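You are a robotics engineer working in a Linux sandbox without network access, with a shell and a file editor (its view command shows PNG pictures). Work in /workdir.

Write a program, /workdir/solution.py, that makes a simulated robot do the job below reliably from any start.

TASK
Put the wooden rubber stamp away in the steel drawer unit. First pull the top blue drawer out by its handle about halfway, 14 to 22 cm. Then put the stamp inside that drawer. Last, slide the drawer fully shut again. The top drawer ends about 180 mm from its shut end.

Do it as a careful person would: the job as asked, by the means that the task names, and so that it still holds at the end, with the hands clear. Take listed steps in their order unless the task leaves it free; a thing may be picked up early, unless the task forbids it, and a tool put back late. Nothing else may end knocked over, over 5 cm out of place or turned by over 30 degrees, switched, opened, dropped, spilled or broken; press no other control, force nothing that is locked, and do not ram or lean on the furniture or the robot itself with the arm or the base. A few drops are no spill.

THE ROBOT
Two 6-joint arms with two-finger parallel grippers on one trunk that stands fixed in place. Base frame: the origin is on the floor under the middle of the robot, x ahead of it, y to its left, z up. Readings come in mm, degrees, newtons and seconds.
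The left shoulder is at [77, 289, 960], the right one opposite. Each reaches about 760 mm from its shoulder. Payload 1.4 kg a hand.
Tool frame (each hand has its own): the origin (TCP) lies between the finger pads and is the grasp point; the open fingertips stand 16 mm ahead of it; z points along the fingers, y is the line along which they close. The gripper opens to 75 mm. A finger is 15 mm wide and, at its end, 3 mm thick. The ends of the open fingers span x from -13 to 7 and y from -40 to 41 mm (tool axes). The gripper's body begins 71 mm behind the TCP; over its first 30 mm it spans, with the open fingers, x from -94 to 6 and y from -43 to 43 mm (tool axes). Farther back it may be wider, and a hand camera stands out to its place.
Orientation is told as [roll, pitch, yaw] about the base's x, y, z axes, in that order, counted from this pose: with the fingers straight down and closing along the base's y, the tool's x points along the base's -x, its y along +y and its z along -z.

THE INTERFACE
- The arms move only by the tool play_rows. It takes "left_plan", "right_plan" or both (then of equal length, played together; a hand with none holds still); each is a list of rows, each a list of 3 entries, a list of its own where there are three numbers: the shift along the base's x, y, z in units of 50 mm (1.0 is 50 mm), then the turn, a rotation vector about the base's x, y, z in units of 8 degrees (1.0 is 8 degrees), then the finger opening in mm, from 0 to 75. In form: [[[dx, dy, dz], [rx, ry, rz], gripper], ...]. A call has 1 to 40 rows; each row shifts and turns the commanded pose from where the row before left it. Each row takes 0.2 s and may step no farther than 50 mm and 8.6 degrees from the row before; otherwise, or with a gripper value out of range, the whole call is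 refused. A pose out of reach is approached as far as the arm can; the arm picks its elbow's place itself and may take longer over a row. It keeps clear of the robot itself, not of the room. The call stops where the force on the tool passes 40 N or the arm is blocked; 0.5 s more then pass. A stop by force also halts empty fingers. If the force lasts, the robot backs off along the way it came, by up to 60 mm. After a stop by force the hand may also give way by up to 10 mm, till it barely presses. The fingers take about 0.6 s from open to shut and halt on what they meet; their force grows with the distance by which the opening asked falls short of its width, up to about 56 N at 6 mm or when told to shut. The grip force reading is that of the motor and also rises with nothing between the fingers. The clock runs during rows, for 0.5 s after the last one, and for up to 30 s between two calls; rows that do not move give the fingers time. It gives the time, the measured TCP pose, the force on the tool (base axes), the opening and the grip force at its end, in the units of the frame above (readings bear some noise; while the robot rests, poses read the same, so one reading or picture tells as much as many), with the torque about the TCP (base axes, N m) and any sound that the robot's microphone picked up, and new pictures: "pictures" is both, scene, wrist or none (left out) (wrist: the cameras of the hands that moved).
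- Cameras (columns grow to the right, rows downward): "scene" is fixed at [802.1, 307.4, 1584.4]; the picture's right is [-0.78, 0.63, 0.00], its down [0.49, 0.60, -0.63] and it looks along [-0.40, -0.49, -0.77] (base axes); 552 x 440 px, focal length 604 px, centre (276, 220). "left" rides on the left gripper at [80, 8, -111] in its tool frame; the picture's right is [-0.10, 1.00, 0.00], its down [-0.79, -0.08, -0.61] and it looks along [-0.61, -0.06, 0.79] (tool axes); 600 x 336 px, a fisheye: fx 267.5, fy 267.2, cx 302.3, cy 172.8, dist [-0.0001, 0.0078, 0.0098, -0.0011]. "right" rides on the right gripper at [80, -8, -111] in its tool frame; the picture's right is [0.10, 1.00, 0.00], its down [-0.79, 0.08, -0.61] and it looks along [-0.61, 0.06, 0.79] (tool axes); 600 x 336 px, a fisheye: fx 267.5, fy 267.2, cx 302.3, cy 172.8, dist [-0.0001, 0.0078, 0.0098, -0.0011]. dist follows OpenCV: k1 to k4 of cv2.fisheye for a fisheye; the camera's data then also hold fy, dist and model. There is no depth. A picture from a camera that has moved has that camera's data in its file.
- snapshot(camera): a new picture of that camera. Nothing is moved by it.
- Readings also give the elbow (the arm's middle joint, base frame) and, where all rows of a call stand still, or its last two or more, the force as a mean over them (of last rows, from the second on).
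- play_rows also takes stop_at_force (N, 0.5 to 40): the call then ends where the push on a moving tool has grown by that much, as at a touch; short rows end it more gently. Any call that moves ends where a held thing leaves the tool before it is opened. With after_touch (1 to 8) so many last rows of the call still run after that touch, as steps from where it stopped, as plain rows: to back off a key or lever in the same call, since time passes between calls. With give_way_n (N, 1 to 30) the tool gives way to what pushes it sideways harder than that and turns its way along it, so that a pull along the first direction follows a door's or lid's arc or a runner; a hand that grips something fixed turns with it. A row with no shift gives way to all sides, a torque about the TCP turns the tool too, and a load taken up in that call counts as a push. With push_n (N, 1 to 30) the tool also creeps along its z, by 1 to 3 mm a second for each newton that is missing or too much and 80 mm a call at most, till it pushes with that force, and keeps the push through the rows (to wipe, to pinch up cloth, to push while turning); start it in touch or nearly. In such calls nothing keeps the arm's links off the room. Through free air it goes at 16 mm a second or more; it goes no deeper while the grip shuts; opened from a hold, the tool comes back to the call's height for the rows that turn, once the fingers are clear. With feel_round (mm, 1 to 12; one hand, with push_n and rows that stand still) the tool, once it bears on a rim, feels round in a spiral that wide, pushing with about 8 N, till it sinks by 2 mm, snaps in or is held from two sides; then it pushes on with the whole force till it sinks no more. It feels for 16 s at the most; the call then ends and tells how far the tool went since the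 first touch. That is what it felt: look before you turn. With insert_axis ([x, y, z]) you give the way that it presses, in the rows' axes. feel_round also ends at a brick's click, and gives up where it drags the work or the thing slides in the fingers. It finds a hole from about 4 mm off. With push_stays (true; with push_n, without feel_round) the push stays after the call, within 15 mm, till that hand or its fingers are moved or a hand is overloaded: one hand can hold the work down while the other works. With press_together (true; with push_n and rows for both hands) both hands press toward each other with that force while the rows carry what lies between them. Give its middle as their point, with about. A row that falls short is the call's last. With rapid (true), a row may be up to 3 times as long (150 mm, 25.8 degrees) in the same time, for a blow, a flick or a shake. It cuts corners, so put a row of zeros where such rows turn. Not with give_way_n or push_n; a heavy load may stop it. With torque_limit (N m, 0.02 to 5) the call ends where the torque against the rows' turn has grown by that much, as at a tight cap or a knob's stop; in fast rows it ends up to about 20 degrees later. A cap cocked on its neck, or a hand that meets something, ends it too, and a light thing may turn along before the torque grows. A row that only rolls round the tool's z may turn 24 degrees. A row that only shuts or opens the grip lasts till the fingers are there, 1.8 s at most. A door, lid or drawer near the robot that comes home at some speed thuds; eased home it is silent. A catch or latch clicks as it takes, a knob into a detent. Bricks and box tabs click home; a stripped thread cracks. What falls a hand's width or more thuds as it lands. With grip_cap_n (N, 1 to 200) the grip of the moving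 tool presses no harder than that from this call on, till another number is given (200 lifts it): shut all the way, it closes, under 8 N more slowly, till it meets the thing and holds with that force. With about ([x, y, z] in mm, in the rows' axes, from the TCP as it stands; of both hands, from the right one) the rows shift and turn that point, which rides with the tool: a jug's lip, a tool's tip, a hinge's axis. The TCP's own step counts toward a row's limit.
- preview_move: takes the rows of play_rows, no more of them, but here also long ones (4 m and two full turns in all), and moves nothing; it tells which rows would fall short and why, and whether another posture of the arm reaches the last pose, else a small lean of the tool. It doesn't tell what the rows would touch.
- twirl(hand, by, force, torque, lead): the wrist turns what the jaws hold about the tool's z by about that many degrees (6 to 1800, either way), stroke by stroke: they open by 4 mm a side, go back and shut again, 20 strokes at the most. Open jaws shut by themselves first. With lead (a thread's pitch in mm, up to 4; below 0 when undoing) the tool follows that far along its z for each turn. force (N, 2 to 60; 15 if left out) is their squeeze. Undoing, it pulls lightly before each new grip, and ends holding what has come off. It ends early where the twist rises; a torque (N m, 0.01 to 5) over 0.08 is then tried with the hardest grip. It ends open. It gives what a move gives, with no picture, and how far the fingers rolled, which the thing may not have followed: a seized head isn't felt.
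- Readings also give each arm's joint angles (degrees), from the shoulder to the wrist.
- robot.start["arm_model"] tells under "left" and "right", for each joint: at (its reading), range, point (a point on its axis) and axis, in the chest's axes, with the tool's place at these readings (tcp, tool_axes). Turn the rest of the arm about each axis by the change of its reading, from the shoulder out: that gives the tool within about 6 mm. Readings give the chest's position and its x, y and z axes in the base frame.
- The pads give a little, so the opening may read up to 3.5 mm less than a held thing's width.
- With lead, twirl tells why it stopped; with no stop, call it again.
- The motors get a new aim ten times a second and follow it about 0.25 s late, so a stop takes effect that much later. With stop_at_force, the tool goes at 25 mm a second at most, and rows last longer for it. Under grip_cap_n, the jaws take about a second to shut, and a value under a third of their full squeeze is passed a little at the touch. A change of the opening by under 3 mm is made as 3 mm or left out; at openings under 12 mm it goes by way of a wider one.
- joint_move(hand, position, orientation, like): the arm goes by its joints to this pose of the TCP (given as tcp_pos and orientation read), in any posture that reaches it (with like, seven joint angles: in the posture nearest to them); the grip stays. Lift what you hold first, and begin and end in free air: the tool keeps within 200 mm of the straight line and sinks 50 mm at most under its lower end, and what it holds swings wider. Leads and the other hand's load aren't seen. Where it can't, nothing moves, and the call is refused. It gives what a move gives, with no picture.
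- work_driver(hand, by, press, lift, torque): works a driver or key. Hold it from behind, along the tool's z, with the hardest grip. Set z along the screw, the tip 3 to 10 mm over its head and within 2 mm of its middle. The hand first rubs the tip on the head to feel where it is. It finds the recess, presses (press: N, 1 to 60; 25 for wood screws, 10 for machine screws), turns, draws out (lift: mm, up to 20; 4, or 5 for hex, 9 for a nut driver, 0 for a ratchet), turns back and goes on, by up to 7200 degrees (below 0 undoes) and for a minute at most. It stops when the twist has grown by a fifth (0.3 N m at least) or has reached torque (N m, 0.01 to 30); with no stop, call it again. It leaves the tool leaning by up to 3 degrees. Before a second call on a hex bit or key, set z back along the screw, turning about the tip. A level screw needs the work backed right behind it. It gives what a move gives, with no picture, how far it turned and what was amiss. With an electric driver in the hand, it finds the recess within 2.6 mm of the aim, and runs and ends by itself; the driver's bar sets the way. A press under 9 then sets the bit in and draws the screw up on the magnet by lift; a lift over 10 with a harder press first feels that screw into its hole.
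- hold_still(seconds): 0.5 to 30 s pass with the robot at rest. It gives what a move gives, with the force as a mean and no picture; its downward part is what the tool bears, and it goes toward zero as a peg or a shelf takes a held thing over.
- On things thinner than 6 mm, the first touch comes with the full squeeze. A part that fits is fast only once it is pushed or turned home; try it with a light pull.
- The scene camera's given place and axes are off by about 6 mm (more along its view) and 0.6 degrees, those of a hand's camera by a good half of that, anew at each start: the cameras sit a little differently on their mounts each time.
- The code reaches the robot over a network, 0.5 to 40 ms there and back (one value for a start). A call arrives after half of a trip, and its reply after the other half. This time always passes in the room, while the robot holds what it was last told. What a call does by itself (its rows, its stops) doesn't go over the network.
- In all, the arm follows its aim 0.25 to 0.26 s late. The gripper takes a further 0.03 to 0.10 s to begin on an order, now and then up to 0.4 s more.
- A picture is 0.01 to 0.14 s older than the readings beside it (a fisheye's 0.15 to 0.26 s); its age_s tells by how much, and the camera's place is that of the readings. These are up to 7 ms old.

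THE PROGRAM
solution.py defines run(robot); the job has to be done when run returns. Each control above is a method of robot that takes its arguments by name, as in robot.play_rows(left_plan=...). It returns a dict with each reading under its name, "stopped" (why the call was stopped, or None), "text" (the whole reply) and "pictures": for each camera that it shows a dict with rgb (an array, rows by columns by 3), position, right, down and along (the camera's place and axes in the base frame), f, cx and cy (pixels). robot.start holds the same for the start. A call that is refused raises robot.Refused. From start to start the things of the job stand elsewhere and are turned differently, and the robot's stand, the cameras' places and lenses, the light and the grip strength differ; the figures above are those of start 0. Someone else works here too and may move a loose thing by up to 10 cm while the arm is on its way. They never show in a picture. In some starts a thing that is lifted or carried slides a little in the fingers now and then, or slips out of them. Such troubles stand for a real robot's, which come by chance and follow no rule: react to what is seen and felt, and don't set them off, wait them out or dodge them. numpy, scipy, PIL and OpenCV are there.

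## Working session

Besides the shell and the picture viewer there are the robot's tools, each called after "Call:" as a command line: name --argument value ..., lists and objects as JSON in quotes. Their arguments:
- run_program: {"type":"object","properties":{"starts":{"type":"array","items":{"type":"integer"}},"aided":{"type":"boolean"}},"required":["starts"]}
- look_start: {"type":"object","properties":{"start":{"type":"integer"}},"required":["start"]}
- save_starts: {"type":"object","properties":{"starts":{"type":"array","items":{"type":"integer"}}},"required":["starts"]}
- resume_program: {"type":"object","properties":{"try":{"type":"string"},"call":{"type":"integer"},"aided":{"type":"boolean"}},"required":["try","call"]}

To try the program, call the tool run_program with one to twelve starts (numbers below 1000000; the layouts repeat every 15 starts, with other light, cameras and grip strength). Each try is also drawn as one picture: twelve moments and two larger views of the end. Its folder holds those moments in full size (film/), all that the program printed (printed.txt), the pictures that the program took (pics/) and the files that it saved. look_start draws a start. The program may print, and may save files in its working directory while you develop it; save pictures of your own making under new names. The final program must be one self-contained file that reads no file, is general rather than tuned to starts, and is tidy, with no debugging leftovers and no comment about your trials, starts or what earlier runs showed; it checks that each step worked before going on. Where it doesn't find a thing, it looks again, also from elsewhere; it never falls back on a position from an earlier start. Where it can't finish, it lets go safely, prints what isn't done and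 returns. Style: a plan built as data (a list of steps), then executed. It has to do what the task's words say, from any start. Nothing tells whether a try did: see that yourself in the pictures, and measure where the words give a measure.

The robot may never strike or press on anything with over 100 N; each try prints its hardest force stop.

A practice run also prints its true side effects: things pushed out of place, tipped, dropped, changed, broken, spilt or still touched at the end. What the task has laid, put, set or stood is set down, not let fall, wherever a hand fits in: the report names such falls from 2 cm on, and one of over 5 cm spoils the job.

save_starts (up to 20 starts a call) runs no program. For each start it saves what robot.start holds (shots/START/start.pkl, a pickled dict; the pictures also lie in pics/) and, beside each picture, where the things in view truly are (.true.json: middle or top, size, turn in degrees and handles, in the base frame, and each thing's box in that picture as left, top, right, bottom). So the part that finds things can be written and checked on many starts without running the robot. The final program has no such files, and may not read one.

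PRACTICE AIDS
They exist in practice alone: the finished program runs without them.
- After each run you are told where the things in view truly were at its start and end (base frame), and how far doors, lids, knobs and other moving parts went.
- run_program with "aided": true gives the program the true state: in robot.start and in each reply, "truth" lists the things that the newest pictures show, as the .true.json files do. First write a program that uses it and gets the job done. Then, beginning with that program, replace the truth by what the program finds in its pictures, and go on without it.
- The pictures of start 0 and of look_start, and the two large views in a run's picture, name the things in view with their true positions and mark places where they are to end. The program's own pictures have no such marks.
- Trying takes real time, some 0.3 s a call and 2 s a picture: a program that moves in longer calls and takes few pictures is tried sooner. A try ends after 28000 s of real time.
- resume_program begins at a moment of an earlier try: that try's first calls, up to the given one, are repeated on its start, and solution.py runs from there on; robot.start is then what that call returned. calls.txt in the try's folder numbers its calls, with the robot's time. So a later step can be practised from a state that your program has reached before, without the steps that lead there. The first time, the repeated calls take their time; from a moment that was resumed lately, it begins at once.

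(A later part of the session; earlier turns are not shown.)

```bash
cd /workdir && for r in 724994 776847 778821 834811 989220 376963 556787; do echo "== $r"; tail -14 runs/015_start$r/trace.txt | cut -c1-210; done
```

```text
== 724994
  plan_push ['right', 1.0, 24.0, -20.0, -35.0, 19.0, 0.0] 0.0s
76 r t144.9 at [201.9 -34.8 620.2] lag [4.5 1.6 2.9] 0.6d F [-3.   7.7  5.2] w 0.0 op None  
77 r t148.7 at [ 41.6 -35.5 615.8] lag [19.4  0.5 -7.1] 2.5d F [ 3.7 -4.2 -2.6] w 0.0 op None  
78 r t150.4 at [ 25.4 -35.2 615. ] lag [21.7  0.8 -7.9] 2.7d F [ 4.   0.4 -0.8] w 0.0 op None  
79 r t153.7 at [ 17.6 -35.3 615.2] lag [22.   0.7 -7.7] 2.8d F [ 5.4 -4.6 -2.6] w 0.0 op None  
80 r t157.1 at [ 14.9 -35.3 614.4] lag [27.3  0.7 -8.5] 3.5d F [6.6 0.5 1.2] w 0.0 op None  ['heard: thud']
81 r t160.4 at [ 14.5 -35.4 614.4] lag [34.9  0.6 -8.5] 4.7d F [8.7 1.6 1.3] w 0.0 op None  
82 r t162.8 at [ 28.1 -36.1 620.5] lag [-0.4 -0.7  1.1] 0.5d F [-0.4  5.4  3. ] w 0.0 op None  
83 r t164.5 at [ 48.8 -13.4 658.3] lag [-0.7  4.7 -6.9] 0.7d F [-0.4 -5.  -4.6] w 0.0 op None  
84 r t165.2 at [ 48.8 -13.1 658.1] lag [-0.7  4.9 -7.1] 0.7d F [-0.2 -3.5 -2.4] w 0.0 op None  
  LOOK 85 True n116 s0.75 m0.72 op 0.6 true None shift [ 4.  -4.4  2.6] twist [-1.7  0.7  2.9] 1.4s
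  route 6.7s
86 r t178.7 at [-191.3  367.9 1018.2] lag [ 0.6 -1.6 -3.6] 0.5d F [-1.8 -2.  -0.8] w 0.0 op None  
PRINT The stamp is in the top drawer, and the drawer is shut.
== 776847
  plan_push ['left', -1.0, 4.0, -20.0, -35.0, 19.0, 0.0] 0.0s
78 l t136.1 at [199.1 -35.1 628.6] lag [ 0.2 -2.7  2.3] 0.4d F [ 1.3 -0.4  2.4] w 0.0 op None  
79 l t139.8 at [ 46.1 -32.9 614.7] lag [23.8  1.1 -8.2] 5.0d F [ 5.9 -0.2  4.9] w 0.0 op None  
80 l t141.6 at [ 23.  -32.8 614.6] lag [23.8  1.2 -8.3] 5.0d F [6.9 0.9 4.9] w 0.0 op None  
81 l t144.9 at [ 13.4 -32.7 614.7] lag [22.2  1.3 -8.2] 4.8d F [7.8 0.4 7.5] w 0.0 op None  
82 l t148.2 at [  4.7 -33.  614.7] lag [21.5  0.9 -8.2] 5.0d F [ 5.7 -0.5  4.2] w 0.0 op None  ['heard: thud']
83 l t151.5 at [  3.7 -32.8 614. ] lag [28.5  1.1 -8.9] 6.4d F [ 9.1 -0.6  6.9] w 0.0 op None  
84 l t153.7 at [ 20.1 -31.5 612.6] lag [ 2.5  1.3 -6.4] 1.1d F [-3.  -0.8 -5. ] w 0.0 op None  
85 l t155.4 at [ 42.6 -50.5 658.4] lag [-0.9  1.5 -4. ] 0.5d F [-2.3  0.4 -4.3] w 0.0 op None  
86 l t156.1 at [ 42.6 -50.5 658.3] lag [-0.9  1.5 -4.1] 0.5d F [-2.   0.7 -2.6] w 0.0 op None  
  LOOK 87 True n105 s0.71 m0.65 op -0.3 true None shift [-0.8  6.8 -3.4] twist [ 0.6 -1.1  0.6] 1.8s
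  route 0.0s
88 l t163.6 at [ 377.5 -302.6 1011.4] lag [-4.3  0.8 -4.1] 1.2d F [-0.9 -1.1 -1.5] w 0.0 op None  
PRINT The stamp is in the top drawer, and the drawer is shut.
== 778821
108 l t224.5 at [188.1  -2.8 634. ] lag [-1.5 -1.3  2. ] 0.4d F [-0.4 -1.7  2.8] w 0.0 op None  
109 l t225.3 at [187.8  -0.  632.4] lag [-1.8 -0.8  1.2] 0.4d F [ 0.8 -2.9  4.6] w 0.0 op None  
110 l t228.8 at [ 35.9   1.6 618.8] lag [13.8  1.6 -3.9] 2.9d F [ 5.5 -1.3  4.7] w 0.0 op None  
111 l t230.4 at [ 25.1   1.7 618.9] lag [15.9  1.7 -3.8] 3.1d F [5.6 0.2 2.6] w 0.0 op None  
112 l t233.8 at [ 17.3   1.3 618.7] lag [16.1  1.3 -4. ] 3.1d F [6.3 0.  2.7] w 0.0 op None  
113 l t237.1 at [ 10.5   1.2 618.4] lag [17.3  1.2 -4.3] 3.3d F [ 5.8 -1.2  3.8] w 0.0 op None  ['heard: thud']
114 l t240.5 at [  9.7   0.8 618.3] lag [24.5  0.8 -4.4] 4.9d F [ 8.8 -0.5  6.6] w 0.0 op None  
115 l t242.4 at [ 24.   -1.7 617.9] lag [ 0.3 -2.6 -5.4] 1.1d F [-1.6  1.5 -3.2] w 0.0 op None  
116 l t244.2 at [ 47.   -1.5 663.8] lag [-0.4 -0.  -4.3] 0.3d F [-1.5  1.3 -2.5] w 0.0 op None  
117 l t244.9 at [ 47.   -1.5 663.7] lag [-0.4 -0.  -4.4] 0.3d F [-2.1  0.9 -3.1] w 0.0 op None  
  LOOK 118 True n152 s0.71 m0.82 op -3.3 true None shift [ 2.6 -5.7 -2.7] twist [2.5 0.3 3.3] 2.1s
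  route 5.1s
119 l t257.1 at [  75.3 -365.6 1012.8] lag [-1.3  1.1 -3.5] 0.9d F [ 1.9  1.9 -3.5] w 0.0 op None  
PRINT The stamp is in the top drawer, and the drawer is shut.
== 834811
  plan_push ['right', 1.0, 2.0, 10.0, 0.0, 19.0, 0.0] 0.0s
93 r t182.8 at [203.2  -0.1 628.7] lag [ 2.2 -1.2  5.3] 0.1d F [1.9 5.8 4.5] w 0.0 op None  
94 r t186.5 at [ 39.8  -2.3 622.5] lag [17.6 -2.9 -0.3] 3.4d F [9.2 6.8 5.4] w 0.0 op None  
95 r t188.1 at [ 23.   -2.4 622.5] lag [17.6 -2.9 -0.3] 3.2d F [6.9 4.1 5.3] w 0.0 op None  
96 r t191.4 at [ 14.1  -2.4 622.3] lag [16.7 -2.9 -0.5] 3.2d F [8.3 6.4 5.8] w 0.0 op None  
97 r t194.7 at [  8.1  -2.6 622.6] lag [18.7 -3.1 -0.2] 3.4d F [ 5.6 -0.6  3.2] w 0.0 op None  ['heard: thud']
98 r t198.0 at [  7.5  -2.5 623. ] lag [26.1 -3.   0.2] 4.9d F [10.8  4.   5.8] w 0.0 op None  
99 r t199.9 at [ 24.1   2.6 620. ] lag [ 2.7  5.1 -8. ] 1.2d F [-3.6 -5.6 -3.2] w 0.0 op None  
100 r t201.4 at [ 45.4  -6.2 659.2] lag [-0.6  0.7 -7.4] 0.6d F [-3.4 -4.2 -2.1] w 0.0 op None  
101 r t202.2 at [ 45.4  -6.1 659.1] lag [-0.6  0.8 -7.5] 0.6d F [-3.7 -4.9 -3.8] w 0.0 op None  
  LOOK 102 True n184 s0.77 m0.85 op -2.6 true None shift [ 1.9 -9.2 -4.6] twist [-0.5  2.3  1.1] 1.7s
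  route 5.0s
103 r t214.1 at [ 120.2  468.1 1013.8] lag [-2.6  3.3 -0.8] 0.8d F [-2.7  1.3  1.7] w 0.0 op None  
PRINT The stamp is in the top drawer, and the drawer is shut.
== 989220
  plan_push ['right', 1.0, 8.0, 0.0, -35.0, 19.0, 0.0] 0.0s
76 r t128.1 at [196.5 -33.7 624.4] lag [ 2.9 -0.4  6.1] 0.6d F [-0.5  0.9  1.7] w 0.0 op None  
77 r t131.9 at [ 43.  -33.9 620.1] lag [20.9  1.1 -2.7] 3.1d F [3.6 1.6 1.2] w 0.0 op None  
78 r t133.6 at [ 22.2 -34.3 620.3] lag [20.1  0.7 -2.5] 3.0d F [ 4.5 -4.2 -1. ] w 0.0 op None  
79 r t136.9 at [ 13.5 -34.2 620. ] lag [19.3  0.8 -2.8] 2.9d F [ 4.1 -2.1  0.1] w 0.0 op None  
80 r t140.3 at [  5. -34. 620.] lag [18.9  1.  -2.8] 2.8d F [4.4 0.6 0. ] w 0.0 op None  ['heard: thud']
81 r t143.6 at [  3.8 -33.7 619.7] lag [25.7  1.3 -3.1] 3.4d F [6.3 2.2 0.8] w 0.0 op None  
82 r t145.5 at [ 16.4 -31.6 623. ] lag [-1.5  2.1 -1.7] 0.8d F [-0.8 -1.6 -2.1] w 0.0 op None  
83 r t147.1 at [ 36.6 -28.7 663.2] lag [-1.8  3.1 -6.4] 0.5d F [-0.6 -6.6 -2.9] w 0.0 op None  
84 r t147.8 at [ 36.6 -28.7 663.2] lag [-1.8  3.1 -6.4] 0.5d F [ 0.4 -4.8 -2.3] w 0.0 op None  
  LOOK 85 True n168 s0.73 m0.80 op -2.7 true None shift [-18.5  12.1   0.8] twist [4.2 0.1 1.7] 2.3s
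  route 5.2s
86 r t160.4 at [-217.2  334.3 1019.6] lag [-3.7  1.4 -0.1] 0.6d F [-5.6 -1.5  3.9] w 0.0 op None  
PRINT The stamp is in the top drawer, and the drawer is shut.
== 376963
  plan_push ['right', 1.0, 4.0, 0.0, 0.0, 19.0, 0.0] 0.0s
83 r t130.0 at [195.4   0.4 628. ] lag [ 1.4 -0.9  1. ] 0.4d F [1.2 1.  2.5] w 0.0 op None  
84 r t133.8 at [ 38.4   3.  619.6] lag [16.2  3.  -3.2] 3.1d F [6.4 1.7 3.6] w 0.0 op None  
85 r t135.3 at [ 23.2   3.4 619.1] lag [16.4  3.4 -3.7] 2.9d F [5.3 0.7 5.1] w 0.0 op None  
86 r t138.6 at [ 15.2   3.5 619.1] lag [16.4  3.5 -3.7] 3.1d F [6.5 2.  4.1] w 0.0 op None  
87 r t141.9 at [  6.2   3.6 619.2] lag [15.4  3.6 -3.6] 3.1d F [6.6 2.  3.9] w 0.0 op None  
88 r t145.3 at [  5.6   3.9 617.8] lag [22.8  3.9 -5. ] 4.5d F [8.4 1.6 5.3] w 0.0 op None  
89 r t147.2 at [ 21.1   7.3 615.9] lag [ 1.5  3.3 -6.9] 1.2d F [-2.9 -1.6 -3.4] w 0.0 op None  
90 r t148.9 at [ 44.2   8.5 661.7] lag [-0.7  1.5 -5.6] 0.5d F [-2.4 -1.9 -3.7] w 0.0 op None  
91 r t149.7 at [ 44.3   8.5 661.6] lag [-0.6  1.5 -5.7] 0.5d F [-2.5 -1.5 -2.5] w 0.0 op None  
  LOOK 92 True n160 s0.72 m0.85 op -1.5 true None shift [-0.8  9.9 -1.3] twist [ 0.4 -1.5 -0.4] 2.4s
  route 5.8s
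93 r t162.6 at [ 126.2  383.4 1011.4] lag [-1.6  0.2 -6.1] 1.0d F [-1.5 -0.4 -1.4] w 0.0 op None  
PRINT The stamp is in the top drawer, and the drawer is shut.
== 556787
  plan_push ['left', -1.0, 16.0, -20.0, 0.0, 19.0, 0.0] 0.0s
76 l t136.5 at [202.8   1.  622.6] lag [ 5.2 -0.3  4. ] 0.7d F [-3.5 -7.5  3.8] w 0.0 op None  
77 l t140.2 at [ 42.4   2.6 620.6] lag [20.1  1.6 -2.3] 2.5d F [5.7 1.4 0.9] w 0.0 op None  
78 l t142.0 at [ 23.9   2.7 620.2] lag [21.   1.6 -2.7] 2.7d F [ 6.7  5.  -2. ] w 0.0 op None  
79 l t145.3 at [ 15.8   2.4 619.8] lag [20.9  1.4 -3.1] 2.6d F [ 5.6  2.9 -1.1] w 0.0 op None  
80 l t148.6 at [  8.7   2.6 619.7] lag [21.8  1.5 -3.2] 2.7d F [ 4.9  3.7 -1.3] w 0.0 op None  
81 l t151.9 at [  8.3   2.6 618.8] lag [29.4  1.5 -4.1] 4.0d F [ 6.9  2.3 -1.3] w 0.0 op None  
82 l t154.1 at [ 21.5   3.8 628.1] lag [-0.8  1.2  4.3] 0.7d F [-2.1 -6.4  3.6] w 0.0 op None  
83 l t155.6 at [ 40.  -16.5 661.5] lag [-0.3 -4.  -5.9] 1.0d F [ 1.   8.3 -5. ] w 0.0 op None  
84 l t156.3 at [ 39.4 -17.8 660.8] lag [-0.9 -5.4 -6.6] 1.1d F [-0.   4.  -2.9] w 0.0 op None  
  LOOK 85 True n102 s0.69 m0.67 op 0.4 true None shift [-5.7  7.9 -2.2] twist [1.  0.1 0.2] 1.7s
  route 5.2s
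86 l t169.3 at [-251.8 -412.3 1016.1] lag [-1.6  1.2 -0.5] 0.4d F [-0.5  1.5  0.1] w 0.0 op None  
PRINT The stamp is in the top drawer, and the drawer is shut.
```

Call:
run_program --starts '[300006,300021,300036,300013,300001,300000,300008,300002,300012,300004,300011,300016]'

```text
start 300006: the program ran to its end; ended at 163 s after 92 calls; force stops 0; side effects: none; picture: runs/016_start300006/film.png
truly, at the start (base frame, mm): top drawer middle [567.0, 80.0, 593.0], slid to 0.0 (shut 0.0, open 360.0); rubber stamp middle [491.0, -40.0, 784.0], turned 155.0 degrees; spray bottle trigger middle [693.0, 255.0, 970.0], turned to -0.0 degrees (shut 0.0, open 20.0)
truly, at the end (base frame, mm): top drawer middle [567.0, 80.0, 593.0], slid to -0.0 (shut 0.0, open 360.0); spray bottle trigger middle [693.0, 255.0, 970.0], turned to -0.0 degrees (shut 0.0, open 20.0)
truly, parts that move: top drawer slides from 0 (shut) to 360 (open) mm: 0 at the start, 0 to 160.1 on the way, -0 at the end; spray bottle trigger turns from 0 (shut) to 20 (open) degrees: -0 at the start, -0 to -0 on the way, -0 at the end; middle drawer slides from 0 (shut) to 360 (open) mm: 0 at the start, 0 to 0 on the way, 0 at the end
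The stamp is in the top drawer, and the drawer is shut.

start 300021: the program ran to its end; ended at 174 s after 99 calls; force stops 0; side effects: none; picture: runs/016_start300021/film.png
truly, at the start (base frame, mm): top drawer middle [567.0, 80.0, 593.0], slid to 0.0 (shut 0.0, open 360.0); rubber stamp middle [491.0, -40.0, 784.0], turned 155.0 degrees; spray bottle trigger middle [693.0, 255.0, 970.0], turned to -0.0 degrees (shut 0.0, open 20.0); spray bottle middle [729.0, 255.0, 880.0], turned 0.0 degrees; red reject tray middle [720.0, 80.0, 780.0], turned -90.0 degrees
truly, at the end (base frame, mm): top drawer middle [567.0, 80.0, 593.0], slid to -0.0 (shut 0.0, open 360.0); rubber stamp middle [527.0, -43.0, 584.0], turned -150.0 degrees
truly, parts that move: top drawer slides from 0 (shut) to 360 (open) mm: 0 at the start, 0 to 148.4 on the way, -0 at the end; spray bottle trigger turns from 0 (shut) to 20 (open) degrees: -0 at the start, -0 to -0 on the way, -0 at the end; middle drawer slides from 0 (shut) to 360 (open) mm: 0 at the start, 0 to 0 on the way, 0 at the end
pull the top drawer half out: neither hand reaches the handle
The stamp is in the top drawer, and the drawer is shut.

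start 300036: the program ran to its end; ended at 211 s after 118 calls; force stops 0; side effects: none; picture: runs/016_start300036/film.png
truly, at the start (base frame, mm): top drawer middle [567.0, 80.0, 593.0], slid to 0.0 (shut 0.0, open 360.0); rubber stamp middle [491.0, -40.0, 784.0], turned 155.0 degrees; spray bottle trigger middle [693.0, 255.0, 970.0], turned to -0.0 degrees (shut 0.0, open 20.0); spray bottle middle [729.0, 255.0, 880.0], turned 0.0 degrees
truly, at the end (base frame, mm): top drawer middle [567.0, 80.0, 593.0], slid to -0.0 (shut 0.0, open 360.0); rubber stamp middle [525.0, -36.0, 584.0], turned -174.0 degrees
truly, parts that move: top drawer slides from 0 (shut) to 360 (open) mm: 0 at the start, 0 to 161.2 on the way, -0 at the end; spray bottle trigger turns from 0 (shut) to 20 (open) degrees: -0 at the start, -0 to -0 on the way, -0 at the end; middle drawer slides from 0 (shut) to 360 (open) mm: 0 at the start, 0 to 0 on the way, 0 at the end
The stamp is in the top drawer, and the drawer is shut.

start 300013: the program ran to its end; ended at 159 s after 94 calls; force stops 0; side effects: none; picture: runs/016_start300013/film.png
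truly, at the start (base frame, mm): top drawer middle [617.0, -70.0, 593.0], slid to 0.0 (shut 0.0, open 360.0); rubber stamp middle [621.0, -100.0, 784.0], turned -95.0 degrees
truly, at the end (base frame, mm): top drawer middle [617.0, -70.0, 593.0], slid to -0.0 (shut 0.0, open 360.0); rubber stamp middle [598.0, -185.0, 584.0], turned -33.0 degrees
truly, parts that move: top drawer slides from 0 (shut) to 360 (open) mm: 0 at the start, 0 to 176.5 on the way, -0 at the end; middle drawer slides from 0 (shut) to 360 (open) mm: 0 at the start, 0 to 0 on the way, 0 at the end; spray bottle trigger turns from 0 (shut) to 20 (open) degrees: -0 at the start, -0 to -0 on the way, -0 at the end; kitchen scale tare button slides from 0 (shut) to 2 (open) mm: -0 at the start, -0 to -0 on the way, -0 at the end
The stamp is in the top drawer, and the drawer is shut.

start 300001: the program ran to its end; ended at 158 s after 92 calls; force stops 0; side effects: none; picture: runs/016_start300001/film.png
truly, at the start (base frame, mm): top drawer middle [617.0, 30.0, 593.0], slid to 0.0 (shut 0.0, open 360.0); rubber stamp middle [584.0, -84.0, 784.0], turned 114.0 degrees; spray bottle trigger middle [737.0, 205.0, 970.0], turned to -0.0 degrees (shut 0.0, open 20.0)
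truly, at the end (base frame, mm): top drawer middle [617.0, 30.0, 593.0], slid to -0.0 (shut 0.0, open 360.0)
truly, parts that move: top drawer slides from 0 (shut) to 360 (open) mm: 0 at the start, 0 to 178.4 on the way, -0 at the end; spray bottle trigger turns from 0 (shut) to 20 (open) degrees: -0 at the start, -0 to -0 on the way, -0 at the end; middle drawer slides from 0 (shut) to 360 (open) mm: 0 at the start, 0 to 0 on the way, 0 at the end
The stamp is in the top drawer, and the drawer is shut.

start 300000: the program ran to its end; ended at 182 s after 104 calls; force stops 0; side effects: none; picture: runs/016_start300000/film.png
truly, at the start (base frame, mm): top drawer middle [528.0, -203.0, 593.0], slid to 0.0 (shut 0.0, open 360.0); rubber stamp middle [583.0, -106.0, 784.0], turned -62.0 degrees; red reject tray middle [678.0, -411.0, 780.0], turned -135.0 degrees; spray bottle trigger middle [783.0, -268.0, 970.0], turned to -0.0 degrees (shut 0.0, open 20.0)
truly, at the end (base frame, mm): top drawer middle [528.0, -203.0, 593.0], slid to -0.0 (shut 0.0, open 360.0); rubber stamp middle [416.0, -256.0, 584.0], turned -11.0 degrees; red reject tray middle [678.0, -411.0, 780.0], turned -135.0 degrees
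truly, parts that move: top drawer slides from 0 (shut) to 360 (open) mm: 0 at the start, 0 to 181.4 on the way, -0 at the end; spray bottle trigger turns from 0 (shut) to 20 (open) degrees: -0 at the start, -0 to -0 on the way, -0 at the end; middle drawer slides from 0 (shut) to 360 (open) mm: 0 at the start, 0 to 0 on the way, 0 at the end
The stamp is in the top drawer, and the drawer is shut.

start 300008: the program ran to its end; ended at 164 s after 87 calls; force stops 0; side effects: none; picture: runs/016_start300008/film.png
truly, at the start (base frame, mm): top drawer middle [528.0, -203.0, 593.0], slid to 0.0 (shut 0.0, open 360.0); rubber stamp middle [619.0, -179.0, 784.0], turned 143.0 degrees
truly, at the end (base frame, mm): top drawer middle [528.0, -203.0, 593.0], slid to -0.0 (shut 0.0, open 360.0); rubber stamp middle [431.0, -262.0, 584.0], turned 84.0 degrees
truly, parts that move: top drawer slides from 0 (shut) to 360 (open) mm: 0 at the start, 0 to 182.5 on the way, -0 at the end; middle drawer slides from 0 (shut) to 360 (open) mm: 0 at the start, 0 to 0 on the way, 0 at the end; spray bottle trigger turns from 0 (shut) to 20 (open) degrees: -0 at the start, -0 to -0 on the way, -0 at the end; kitchen scale tare button slides from 0 (shut) to 2 (open) mm: -0 at the start, -0 to -0 on the way, -0 at the end
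The stamp is in the top drawer, and the drawer is shut.

start 300002: the program ran to its end; ended at 154 s after 84 calls; force stops 0; side effects: none; picture: runs/016_start300002/film.png
truly, at the start (base frame, mm): top drawer middle [556.0, 104.0, 593.0], slid to 0.0 (shut 0.0, open 360.0); rubber stamp middle [621.0, 198.0, 784.0], turned -60.0 degrees; kitchen scale tare button middle [416.0, 480.0, 769.0], slid to -0.0 (shut 0.0, open 2.0); spray bottle trigger middle [623.0, 418.0, 970.0], turned to -0.0 degrees (shut 0.0, open 20.0); spray bottle middle [649.0, 444.0, 880.0], turned 45.0 degrees; kitchen scale middle [438.0, 580.0, 759.0], turned -45.0 degrees
truly, at the end (base frame, mm): top drawer middle [556.0, 104.0, 593.0], slid to -0.0 (shut 0.0, open 360.0); kitchen scale middle [438.0, 580.0, 759.0], turned -45.0 degrees; spray bottle trigger middle [623.0, 418.0, 970.0], turned to -0.0 degrees (shut 0.0, open 20.0); ink pad middle [321.0, 711.0, 758.0], turned -45.0 degrees; spray bottle middle [649.0, 444.0, 880.0], turned 45.0 degrees; belt stop button middle [568.0, 724.0, 813.0], slid to -0.0 (shut 0.0, open 4.0); belt start button middle [528.0, 763.0, 813.0], slid to -0.0 (shut 0.0, open 4.0); belt speed dial middle [621.0, 686.0, 819.0], turned to 0.0 degrees (shut 0.0, open 180.0)
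truly, parts that move: top drawer slides from 0 (shut) to 360 (open) mm: 0 at the start, 0 to 180 on the way, -0 at the end; kitchen scale tare button slides from 0 (shut) to 2 (open) mm: -0 at the start, -0 to -0 on the way, -0 at the end; spray bottle trigger turns from 0 (shut) to 20 (open) degrees: -0 at the start, -0 to -0 on the way, -0 at the end; belt stop button slides from 0 (shut) to 4 (open) mm: -0 at the start, -0 to -0 on the way, -0 at the end; belt start button slides from 0 (shut) to 4 (open) mm: -0 at the start, -0 to -0 on the way, -0 at the end; belt speed dial turns from 0 (shut) to 180 (open) degrees: 0 at the start, 0 to 0 on the way, 0 at the end; middle drawer slides from 0 (shut) to 360 (open) mm: 0 at the start, 0 to 0 on the way, 0 at the end
The stamp is in the top drawer, and the drawer is shut.

start 300012: the program ran to its end; ended at 155 s after 86 calls; force stops 0; side effects: none; picture: runs/016_start300012/film.png
truly, at the start (base frame, mm): top drawer middle [493.0, -167.0, 593.0], slid to 0.0 (shut 0.0, open 360.0); rubber stamp middle [349.0, -171.0, 784.0], turned -17.0 degrees; red reject tray middle [607.0, -412.0, 780.0], turned -135.0 degrees; spray bottle trigger middle [711.0, -269.0, 970.0], turned to -0.0 degrees (shut 0.0, open 20.0)
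truly, at the end (base frame, mm): top drawer middle [493.0, -167.0, 593.0], slid to -0.0 (shut 0.0, open 360.0); red reject tray middle [607.0, -412.0, 780.0], turned -135.0 degrees; spray bottle trigger middle [711.0, -269.0, 970.0], turned to -0.0 degrees (shut 0.0, open 20.0)
truly, parts that move: top drawer slides from 0 (shut) to 360 (open) mm: 0 at the start, 0 to 184.7 on the way, -0 at the end; spray bottle trigger turns from 0 (shut) to 20 (open) degrees: -0 at the start, -0 to -0 on the way, -0 at the end; middle drawer slides from 0 (shut) to 360 (open) mm: 0 at the start, 0 to 0 on the way, 0 at the end
The stamp is in the top drawer, and the drawer is shut.

start 300004: the program ran to its end; ended at 143 s after 76 calls; force stops 0; side effects: none; picture: runs/016_start300004/film.png
truly, at the start (base frame, mm): top drawer middle [280.0, -417.0, 593.0], slid to 0.0 (shut 0.0, open 360.0); rubber stamp middle [316.0, -353.0, 784.0], turned -91.0 degrees; spray bottle trigger middle [372.0, -643.0, 970.0], turned to -0.0 degrees (shut 0.0, open 20.0); red reject tray middle [197.0, -670.0, 780.0], turned -180.0 degrees; spray bottle middle [372.0, -679.0, 880.0], turned -90.0 degrees
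truly, at the end (base frame, mm): top drawer middle [280.0, -417.0, 593.0], slid to -0.0 (shut 0.0, open 360.0); rubber stamp middle [332.0, -376.0, 596.0], turned -76.0 degrees; spray bottle trigger middle [372.0, -643.0, 970.0], turned to -0.0 degrees (shut 0.0, open 20.0); spray bottle middle [372.0, -679.0, 880.0], turned -90.0 degrees; red reject tray middle [197.0, -670.0, 780.0], turned -180.0 degrees
truly, parts that move: top drawer slides from 0 (shut) to 360 (open) mm: 0 at the start, 0 to 182.1 on the way, -0 at the end; spray bottle trigger turns from 0 (shut) to 20 (open) degrees: -0 at the start, -0 to -0 on the way, -0 at the end; kitchen scale tare button slides from 0 (shut) to 2 (open) mm: -0 at the start, -0 to -0 on the way, -0 at the end; middle drawer slides from 0 (shut) to 360 (open) mm: 0 at the start, 0 to 0 on the way, 0 at the end
The stamp is in the top drawer, and the drawer is shut.

start 300011: the program ran to its end; ended at 142 s after 80 calls; force stops 0; side effects: none; picture: runs/016_start300011/film.png
truly, at the start (base frame, mm): top drawer middle [280.0, -467.0, 593.0], slid to 0.0 (shut 0.0, open 360.0); rubber stamp middle [282.0, -448.0, 784.0], turned -4.0 degrees; spray bottle trigger middle [455.0, -612.0, 970.0], turned to -0.0 degrees (shut 0.0, open 20.0); red reject tray middle [280.0, -638.0, 780.0], turned -180.0 degrees; spray bottle middle [455.0, -648.0, 880.0], turned -90.0 degrees
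truly, at the end (base frame, mm): top drawer middle [280.0, -467.0, 593.0], slid to -0.0 (shut 0.0, open 360.0); rubber stamp middle [358.0, -424.0, 596.0], turned 26.0 degrees; spray bottle trigger middle [455.0, -612.0, 970.0], turned to -0.0 degrees (shut 0.0, open 20.0); spray bottle middle [455.0, -648.0, 880.0], turned -90.0 degrees; red reject tray middle [280.0, -638.0, 780.0], turned -180.0 degrees
truly, parts that move: top drawer slides from 0 (shut) to 360 (open) mm: 0 at the start, 0 to 183.6 on the way, -0 at the end; spray bottle trigger turns from 0 (shut) to 20 (open) degrees: -0 at the start, -0 to -0 on the way, -0 at the end; middle drawer slides from 0 (shut) to 360 (open) mm: 0 at the start, 0 to 0 on the way, 0 at the end
The stamp is in the top drawer, and the drawer is shut.

start 300016: the program ran to its end; ended at 153 s after 89 calls; force stops 0; side effects: none; picture: runs/016_start300016/film.png
truly, at the start (base frame, mm): top drawer middle [617.0, 30.0, 593.0], slid to 0.0 (shut 0.0, open 360.0); rubber stamp middle [584.0, -84.0, 784.0], turned 114.0 degrees; spray bottle trigger middle [737.0, 205.0, 970.0], turned to -0.0 degrees (shut 0.0, open 20.0); spray bottle middle [774.0, 205.0, 880.0], turned 0.0 degrees
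truly, at the end (base frame, mm): top drawer middle [617.0, 30.0, 593.0], slid to -0.0 (shut 0.0, open 360.0)
truly, parts that move: top drawer slides from 0 (shut) to 360 (open) mm: 0 at the start, 0 to 183.1 on the way, -0 at the end; spray bottle trigger turns from 0 (shut) to 20 (open) degrees: -0 at the start, -0 to -0 on the way, -0 at the end; middle drawer slides from 0 (shut) to 360 (open) mm: 0 at the start, 0 to 0 on the way, 0 at the end
The stamp is in the top drawer, and the drawer is shut.
```

```bash
cd /workdir && grep -c leant runs/016*/trace.txt; grep -E "LOOK [0-9]+ False" runs/016*/trace.txt | cut -c1-200; head -60 runs/016_start300021/trace.txt | cut -c1-200
```

```text
runs/016_start300000/trace.txt:0
runs/016_start300001/trace.txt:0
runs/016_start300002/trace.txt:0
runs/016_start300004/trace.txt:0
runs/016_start300006/trace.txt:0
runs/016_start300008/trace.txt:0
runs/016_start300011/trace.txt:0
runs/016_start300012/trace.txt:0
runs/016_start300013/trace.txt:0
runs/016_start300016/trace.txt:0
runs/016_start300021/trace.txt:0
runs/016_start300036/trace.txt:0
runs/016_start300002/trace.txt:  LOOK 28 False n6 s0.28 m0.00 op 182.7 true None shift [5.2 9.9 0.1] twist [0.5 0.9 0.4] 1.3s
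runs/016_start300002/trace.txt:  LOOK 31 False n6 s0.28 m0.00 op 182.7 true None shift [5.2 9.9 0.1] twist [0.5 0.9 0.4] 1.1s
runs/016_start300002/trace.txt:  LOOK 34 False n8 s0.32 m0.00 op 182.7 true None shift [5.2 9.9 0.1] twist [0.5 0.9 0.4] 1.6s
runs/016_start300002/trace.txt:  LOOK 40 False n9 s0.34 m0.00 op 182.7 true None shift [5.2 9.9 0.1] twist [0.5 0.9 0.4] 1.3s
runs/016_start300011/trace.txt:  LOOK 21 False n21 s0.55 m0.92 op 180.1 true None shift [ 0.2 -2.  -0.1] twist [-2.   0.9 -1.8] 2.7s
  UNIT (array([385.2,  83.7,   0. ]), [('left', 1.0), ('right', 1.0)]) err None 10.6s
  STAMP scene (array([-112.1,  119.4,  784. ]), 'standing', False, 0.88, 1.0) true None 0.3s
  plan_pull ['right', 1.0, 18.0, 0.0, -35.0, 0.0, 90.0] 0.2s
  route 0.0s
4 l t14.7 at [  83.9 -361.6 1025.7] lag [0.  0.2 0.7] 0.4d F [-0.6 -0.7  1.7] w 75.0 op None  
  route 0.0s
5 r t18.4 at [ 36.5 -34.6 752.7] lag [-1.2  0.4  4.7] 0.8d F [ 4.1 11.7  3.4] w 34.0 op None  
6 r t19.1 at [ 36.6 -34.8 752.2] lag [-1.1  0.2  4.2] 0.7d F [1.7 6.4 1.5] w 34.0 op None  
  LOOK 7 True n125 s0.68 m0.83 op 0.0 true None shift [-7.2  5.2  1.4] twist [ 2.5 -1.  -4.1] 2.2s
  plan_pull ['right', 1.0, 15.0, 0.0, -35.0, 0.0, 90.0] 0.0s
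8 r t23.2 at [ 18.  -37.2 697.9] lag [-0.5 -2.   5.3] 0.6d F [ 6.4 13.3  4.5] w 34.0 op None  
9 r t23.9 at [ 17.5 -37.1 697.7] lag [-1.  -1.9  5.1] 0.6d F [3.1 6.7 2.5] w 34.0 op None  
  LOOK 10 True n102 s0.59 m0.71 op 0.0 true None shift [-5.   5.5  1.7] twist [ 2.8 -1.2 -3.9] 1.2s
  plan_pull ['right', 1.0, 15.0, 0.0, -35.0, 0.0, 90.0] 0.0s
11 r t26.7 at [  8.2 -36.9 663.1] lag [-1.1 -3.7  5.3] 0.6d F [3.  5.5 3.6] w 34.0 op None  
12 r t27.4 at [  8.3 -37.  663.1] lag [-1.  -3.8  5.3] 0.6d F [1.  1.4 2.2] w 34.0 op None  
  LOOK 13 True n89 s0.52 m0.64 op 0.0 true None shift [-4.7  6.4  1.7] twist [ 3.  -1.2 -4. ] 1.3s
  plan_pull ['right', 1.0, 15.0, 0.0, -35.0, 0.0, 90.0] 0.0s
14 r t30.2 at [ -1.5 -34.8 629.2] lag [-1.8 -3.6  5.4] 0.8d F [4.5 7.5 3.2] w 34.0 op None  
15 r t31.4 at [ -3.1 -35.  630.1] lag [-3.3 -3.8  6.3] 0.8d F [2.8 7.2 3. ] w 10.5 op None  
16 r t33.7 at [ 68.7 -36.3 631.2] lag [-21.5  -5.1   7.4] 3.0d F [-8.  -7.5  0.4] w 10.5 op None  
17 r t34.8 at [ 91.7 -35.4 630.5] lag [-21.7  -4.2   6.7] 2.9d F [-4.7  0.7  0.9] w 10.5 op None  
18 r t36.3 at [ 89.1 -34.3 631. ] lag [-2.6  1.   0.5] 0.4d F [-0.2 -0.1 -0.4] w 10.5 op None  
19 r t37.4 at [ 89.3 -34.4 631.1] lag [-2.4  0.9  0.6] 0.3d F [ 0.8  0.7 -1. ] w 33.6 op None  
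  plan_hook ['right', 1.0, -2.0, 0.0, -35.0, 11.0, 156.0] 0.0s
20 r t38.2 at [ 89.3 -34.5 631.1] lag [-2.4  0.8  0.6] 0.3d F [1.  1.1 0.4] w 33.6 op None  
  LOOK 21 True n71 s0.55 m0.64 op 92.2 true None shift [-7.2  6.6 -0.5] twist [ 2.4  1.3 -4.1] 1.0s
22 r t41.1 at [ 99.7 -37.3 634.1] lag [-3.6 -2.3  4.7] 1.4d F [ 6.2 12.2  4.5] w 34.0 op None  
23 r t43.0 at [144.1 -37.1 629.4] lag [-23.   -2.1   0. ] 4.2d F [-6.  -1.4 -0.8] w 33.8 op None  
24 r t44.1 at [162.5 -36.7 628.7] lag [-22.8  -1.7  -0.7] 4.0d F [-4.7 -5.5 -1.9] w 33.8 op None out of reach ["right hand out of reach, approached as far as the arm can: row 3 (row 3: the arm would m
25 r t45.6 at [160.3 -36.3 628.3] lag [-2.2  0.4 -0.4] 0.4d F [0.4 0.8 0.9] w 33.6 op None  
26 r t47.5 at [158.8 -26.9 659.4] lag [ -0.4   8.9 -22.8] 1.1d F [ 0.9 -1.  -4. ] w 33.6 op None  
  plan_view ['right', (array([ 47.9,  98.5, 840. ]), 'z', [0.0, 0.0, -1.0], 'x', [0.17, 0.98, 0.0])] 0.0s
  route 2.1s
27 r t56.0 at [ 47.3 100.9 836.4] lag [-0.6  2.4 -3.6] 0.9d F [-5.2 -6.7 -1.2] w 33.6 op None  
28 r t56.7 at [ 47.6 101.  836.2] lag [-0.3  2.5 -3.8] 0.9d F [-3.6 -3.2 -1.2] w 33.6 op None  
  LOOK 29 True n57 s0.65 m0.52 op 142.9 true None shift [-2.2  7.3 -7. ] twist [ 2.6  0.5 -3.9] 1.4s
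  plan_pull ['right', 1.0, 9.0, 0.0, -35.0, 0.0, 120.0] 0.3s
  route 2.4s
30 r t65.2 at [152.4 -38.9 704.9] lag [-0.9 -3.9  6.7] 1.3d F [-0.3  1.1  1.7] w 33.6 op None  
31 r t65.9 at [152.3 -38.8 704.8] lag [-1.  -3.8  6.6] 1.3d F [-1.8  0.9  1.1] w 33.6 op None  
  LOOK 32 True n93 s0.68 m0.59 op 143.5 true None shift [-16.4   1.   -2.4] twist [ 3.1  0.2 -4.1] 2.1s
PRINT pull the top drawer half out: neither hand reaches the handle
33 r t68.8 at [137.4 -44.5 709.6] lag [-0.7  0.6  0.2] 0.1d F [-0.9 -2.3 -2.5] w 33.6 op None  
  plan_view ['right', (array([ 79. ,  86.6, 840. ]), 'z', [0.0, 0.0, -1.0], 'x', [0.5, 0.87, 0.0])] 0.0s
  route 2.6s
34 r t74.9 at [ 80.3  87.4 835.8] lag [ 1.3  0.8 -4.2] 0.6d F [ 2.9  2.8 -0.1] w 33.6 op None  
35 r t75.7 at [ 80.4  87.6 835.8] lag [ 1.4  1.  -4.2] 0.7d F [-0.3 -0.8 -0.6] w 33.6 op None  
  LOOK 36 True n75 s0.61 m0.30 op 147.6 true None shift [ 3.6  2.9 -3.3] twist [ 2.1  2.6 -3.4] 1.5s
  STAMP scene (array([-112.7,  119. ,  783.7]), 'standing', False, 0.88, 1.0) true None 0.4s
  plan_pick ['right', ('z', [-0.42, 0.07, -0.9], 'x', [0.81, 0.47, -0.34])] 1.0s
  route 0.0s
38 r t81.0 at [-79.1 115.  872.4] lag [ 1.6 -0.2  3.5] 0.8d F [2.7 1.  0.8] w 33.6 op None  
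39 r t83.0 at [-78.7 114.  872.7] lag [ 2.  -1.2  3.8] 0.9d F [ 0.  -0.8  0.2] w 65.5 op None  
40 r t83.7 at [-78.7 114.  872.7] lag [ 2.  -1.2  3.8] 0.9d F [-0.4  0.7  0.3] w 65.5 op None  
  LOOK 41 True n76 s0.73 m0.00 op 147.6 true None shift [ 1.4  8.9 -0.7] twist [ 0.2 -1.  -3.7] 1.6s
  STAMP right (array([-105.6,  123.2,  779.5]), 'standing', False, 0.93, 1.0) true None 0.9s
42 r t87.9 at [-93.3 121.6 832.1] lag [-1.3 -1.9  6.4] 1.2d F [-0.1  1.6  0.9] w 65.5 op None  
43 r t88.6 at [-90.4 123.3 826.4] lag [-1.  -0.7  2.7] 0.9d F [-0.5 -0.2  1.1] w 65.5 op None  
44 r t89.4 at [-90.4 123.4 826.4] lag [-1.  -0.6  2.7] 0.9d F [-2.2 -0.1  1.2] w 65.5 op None  
```

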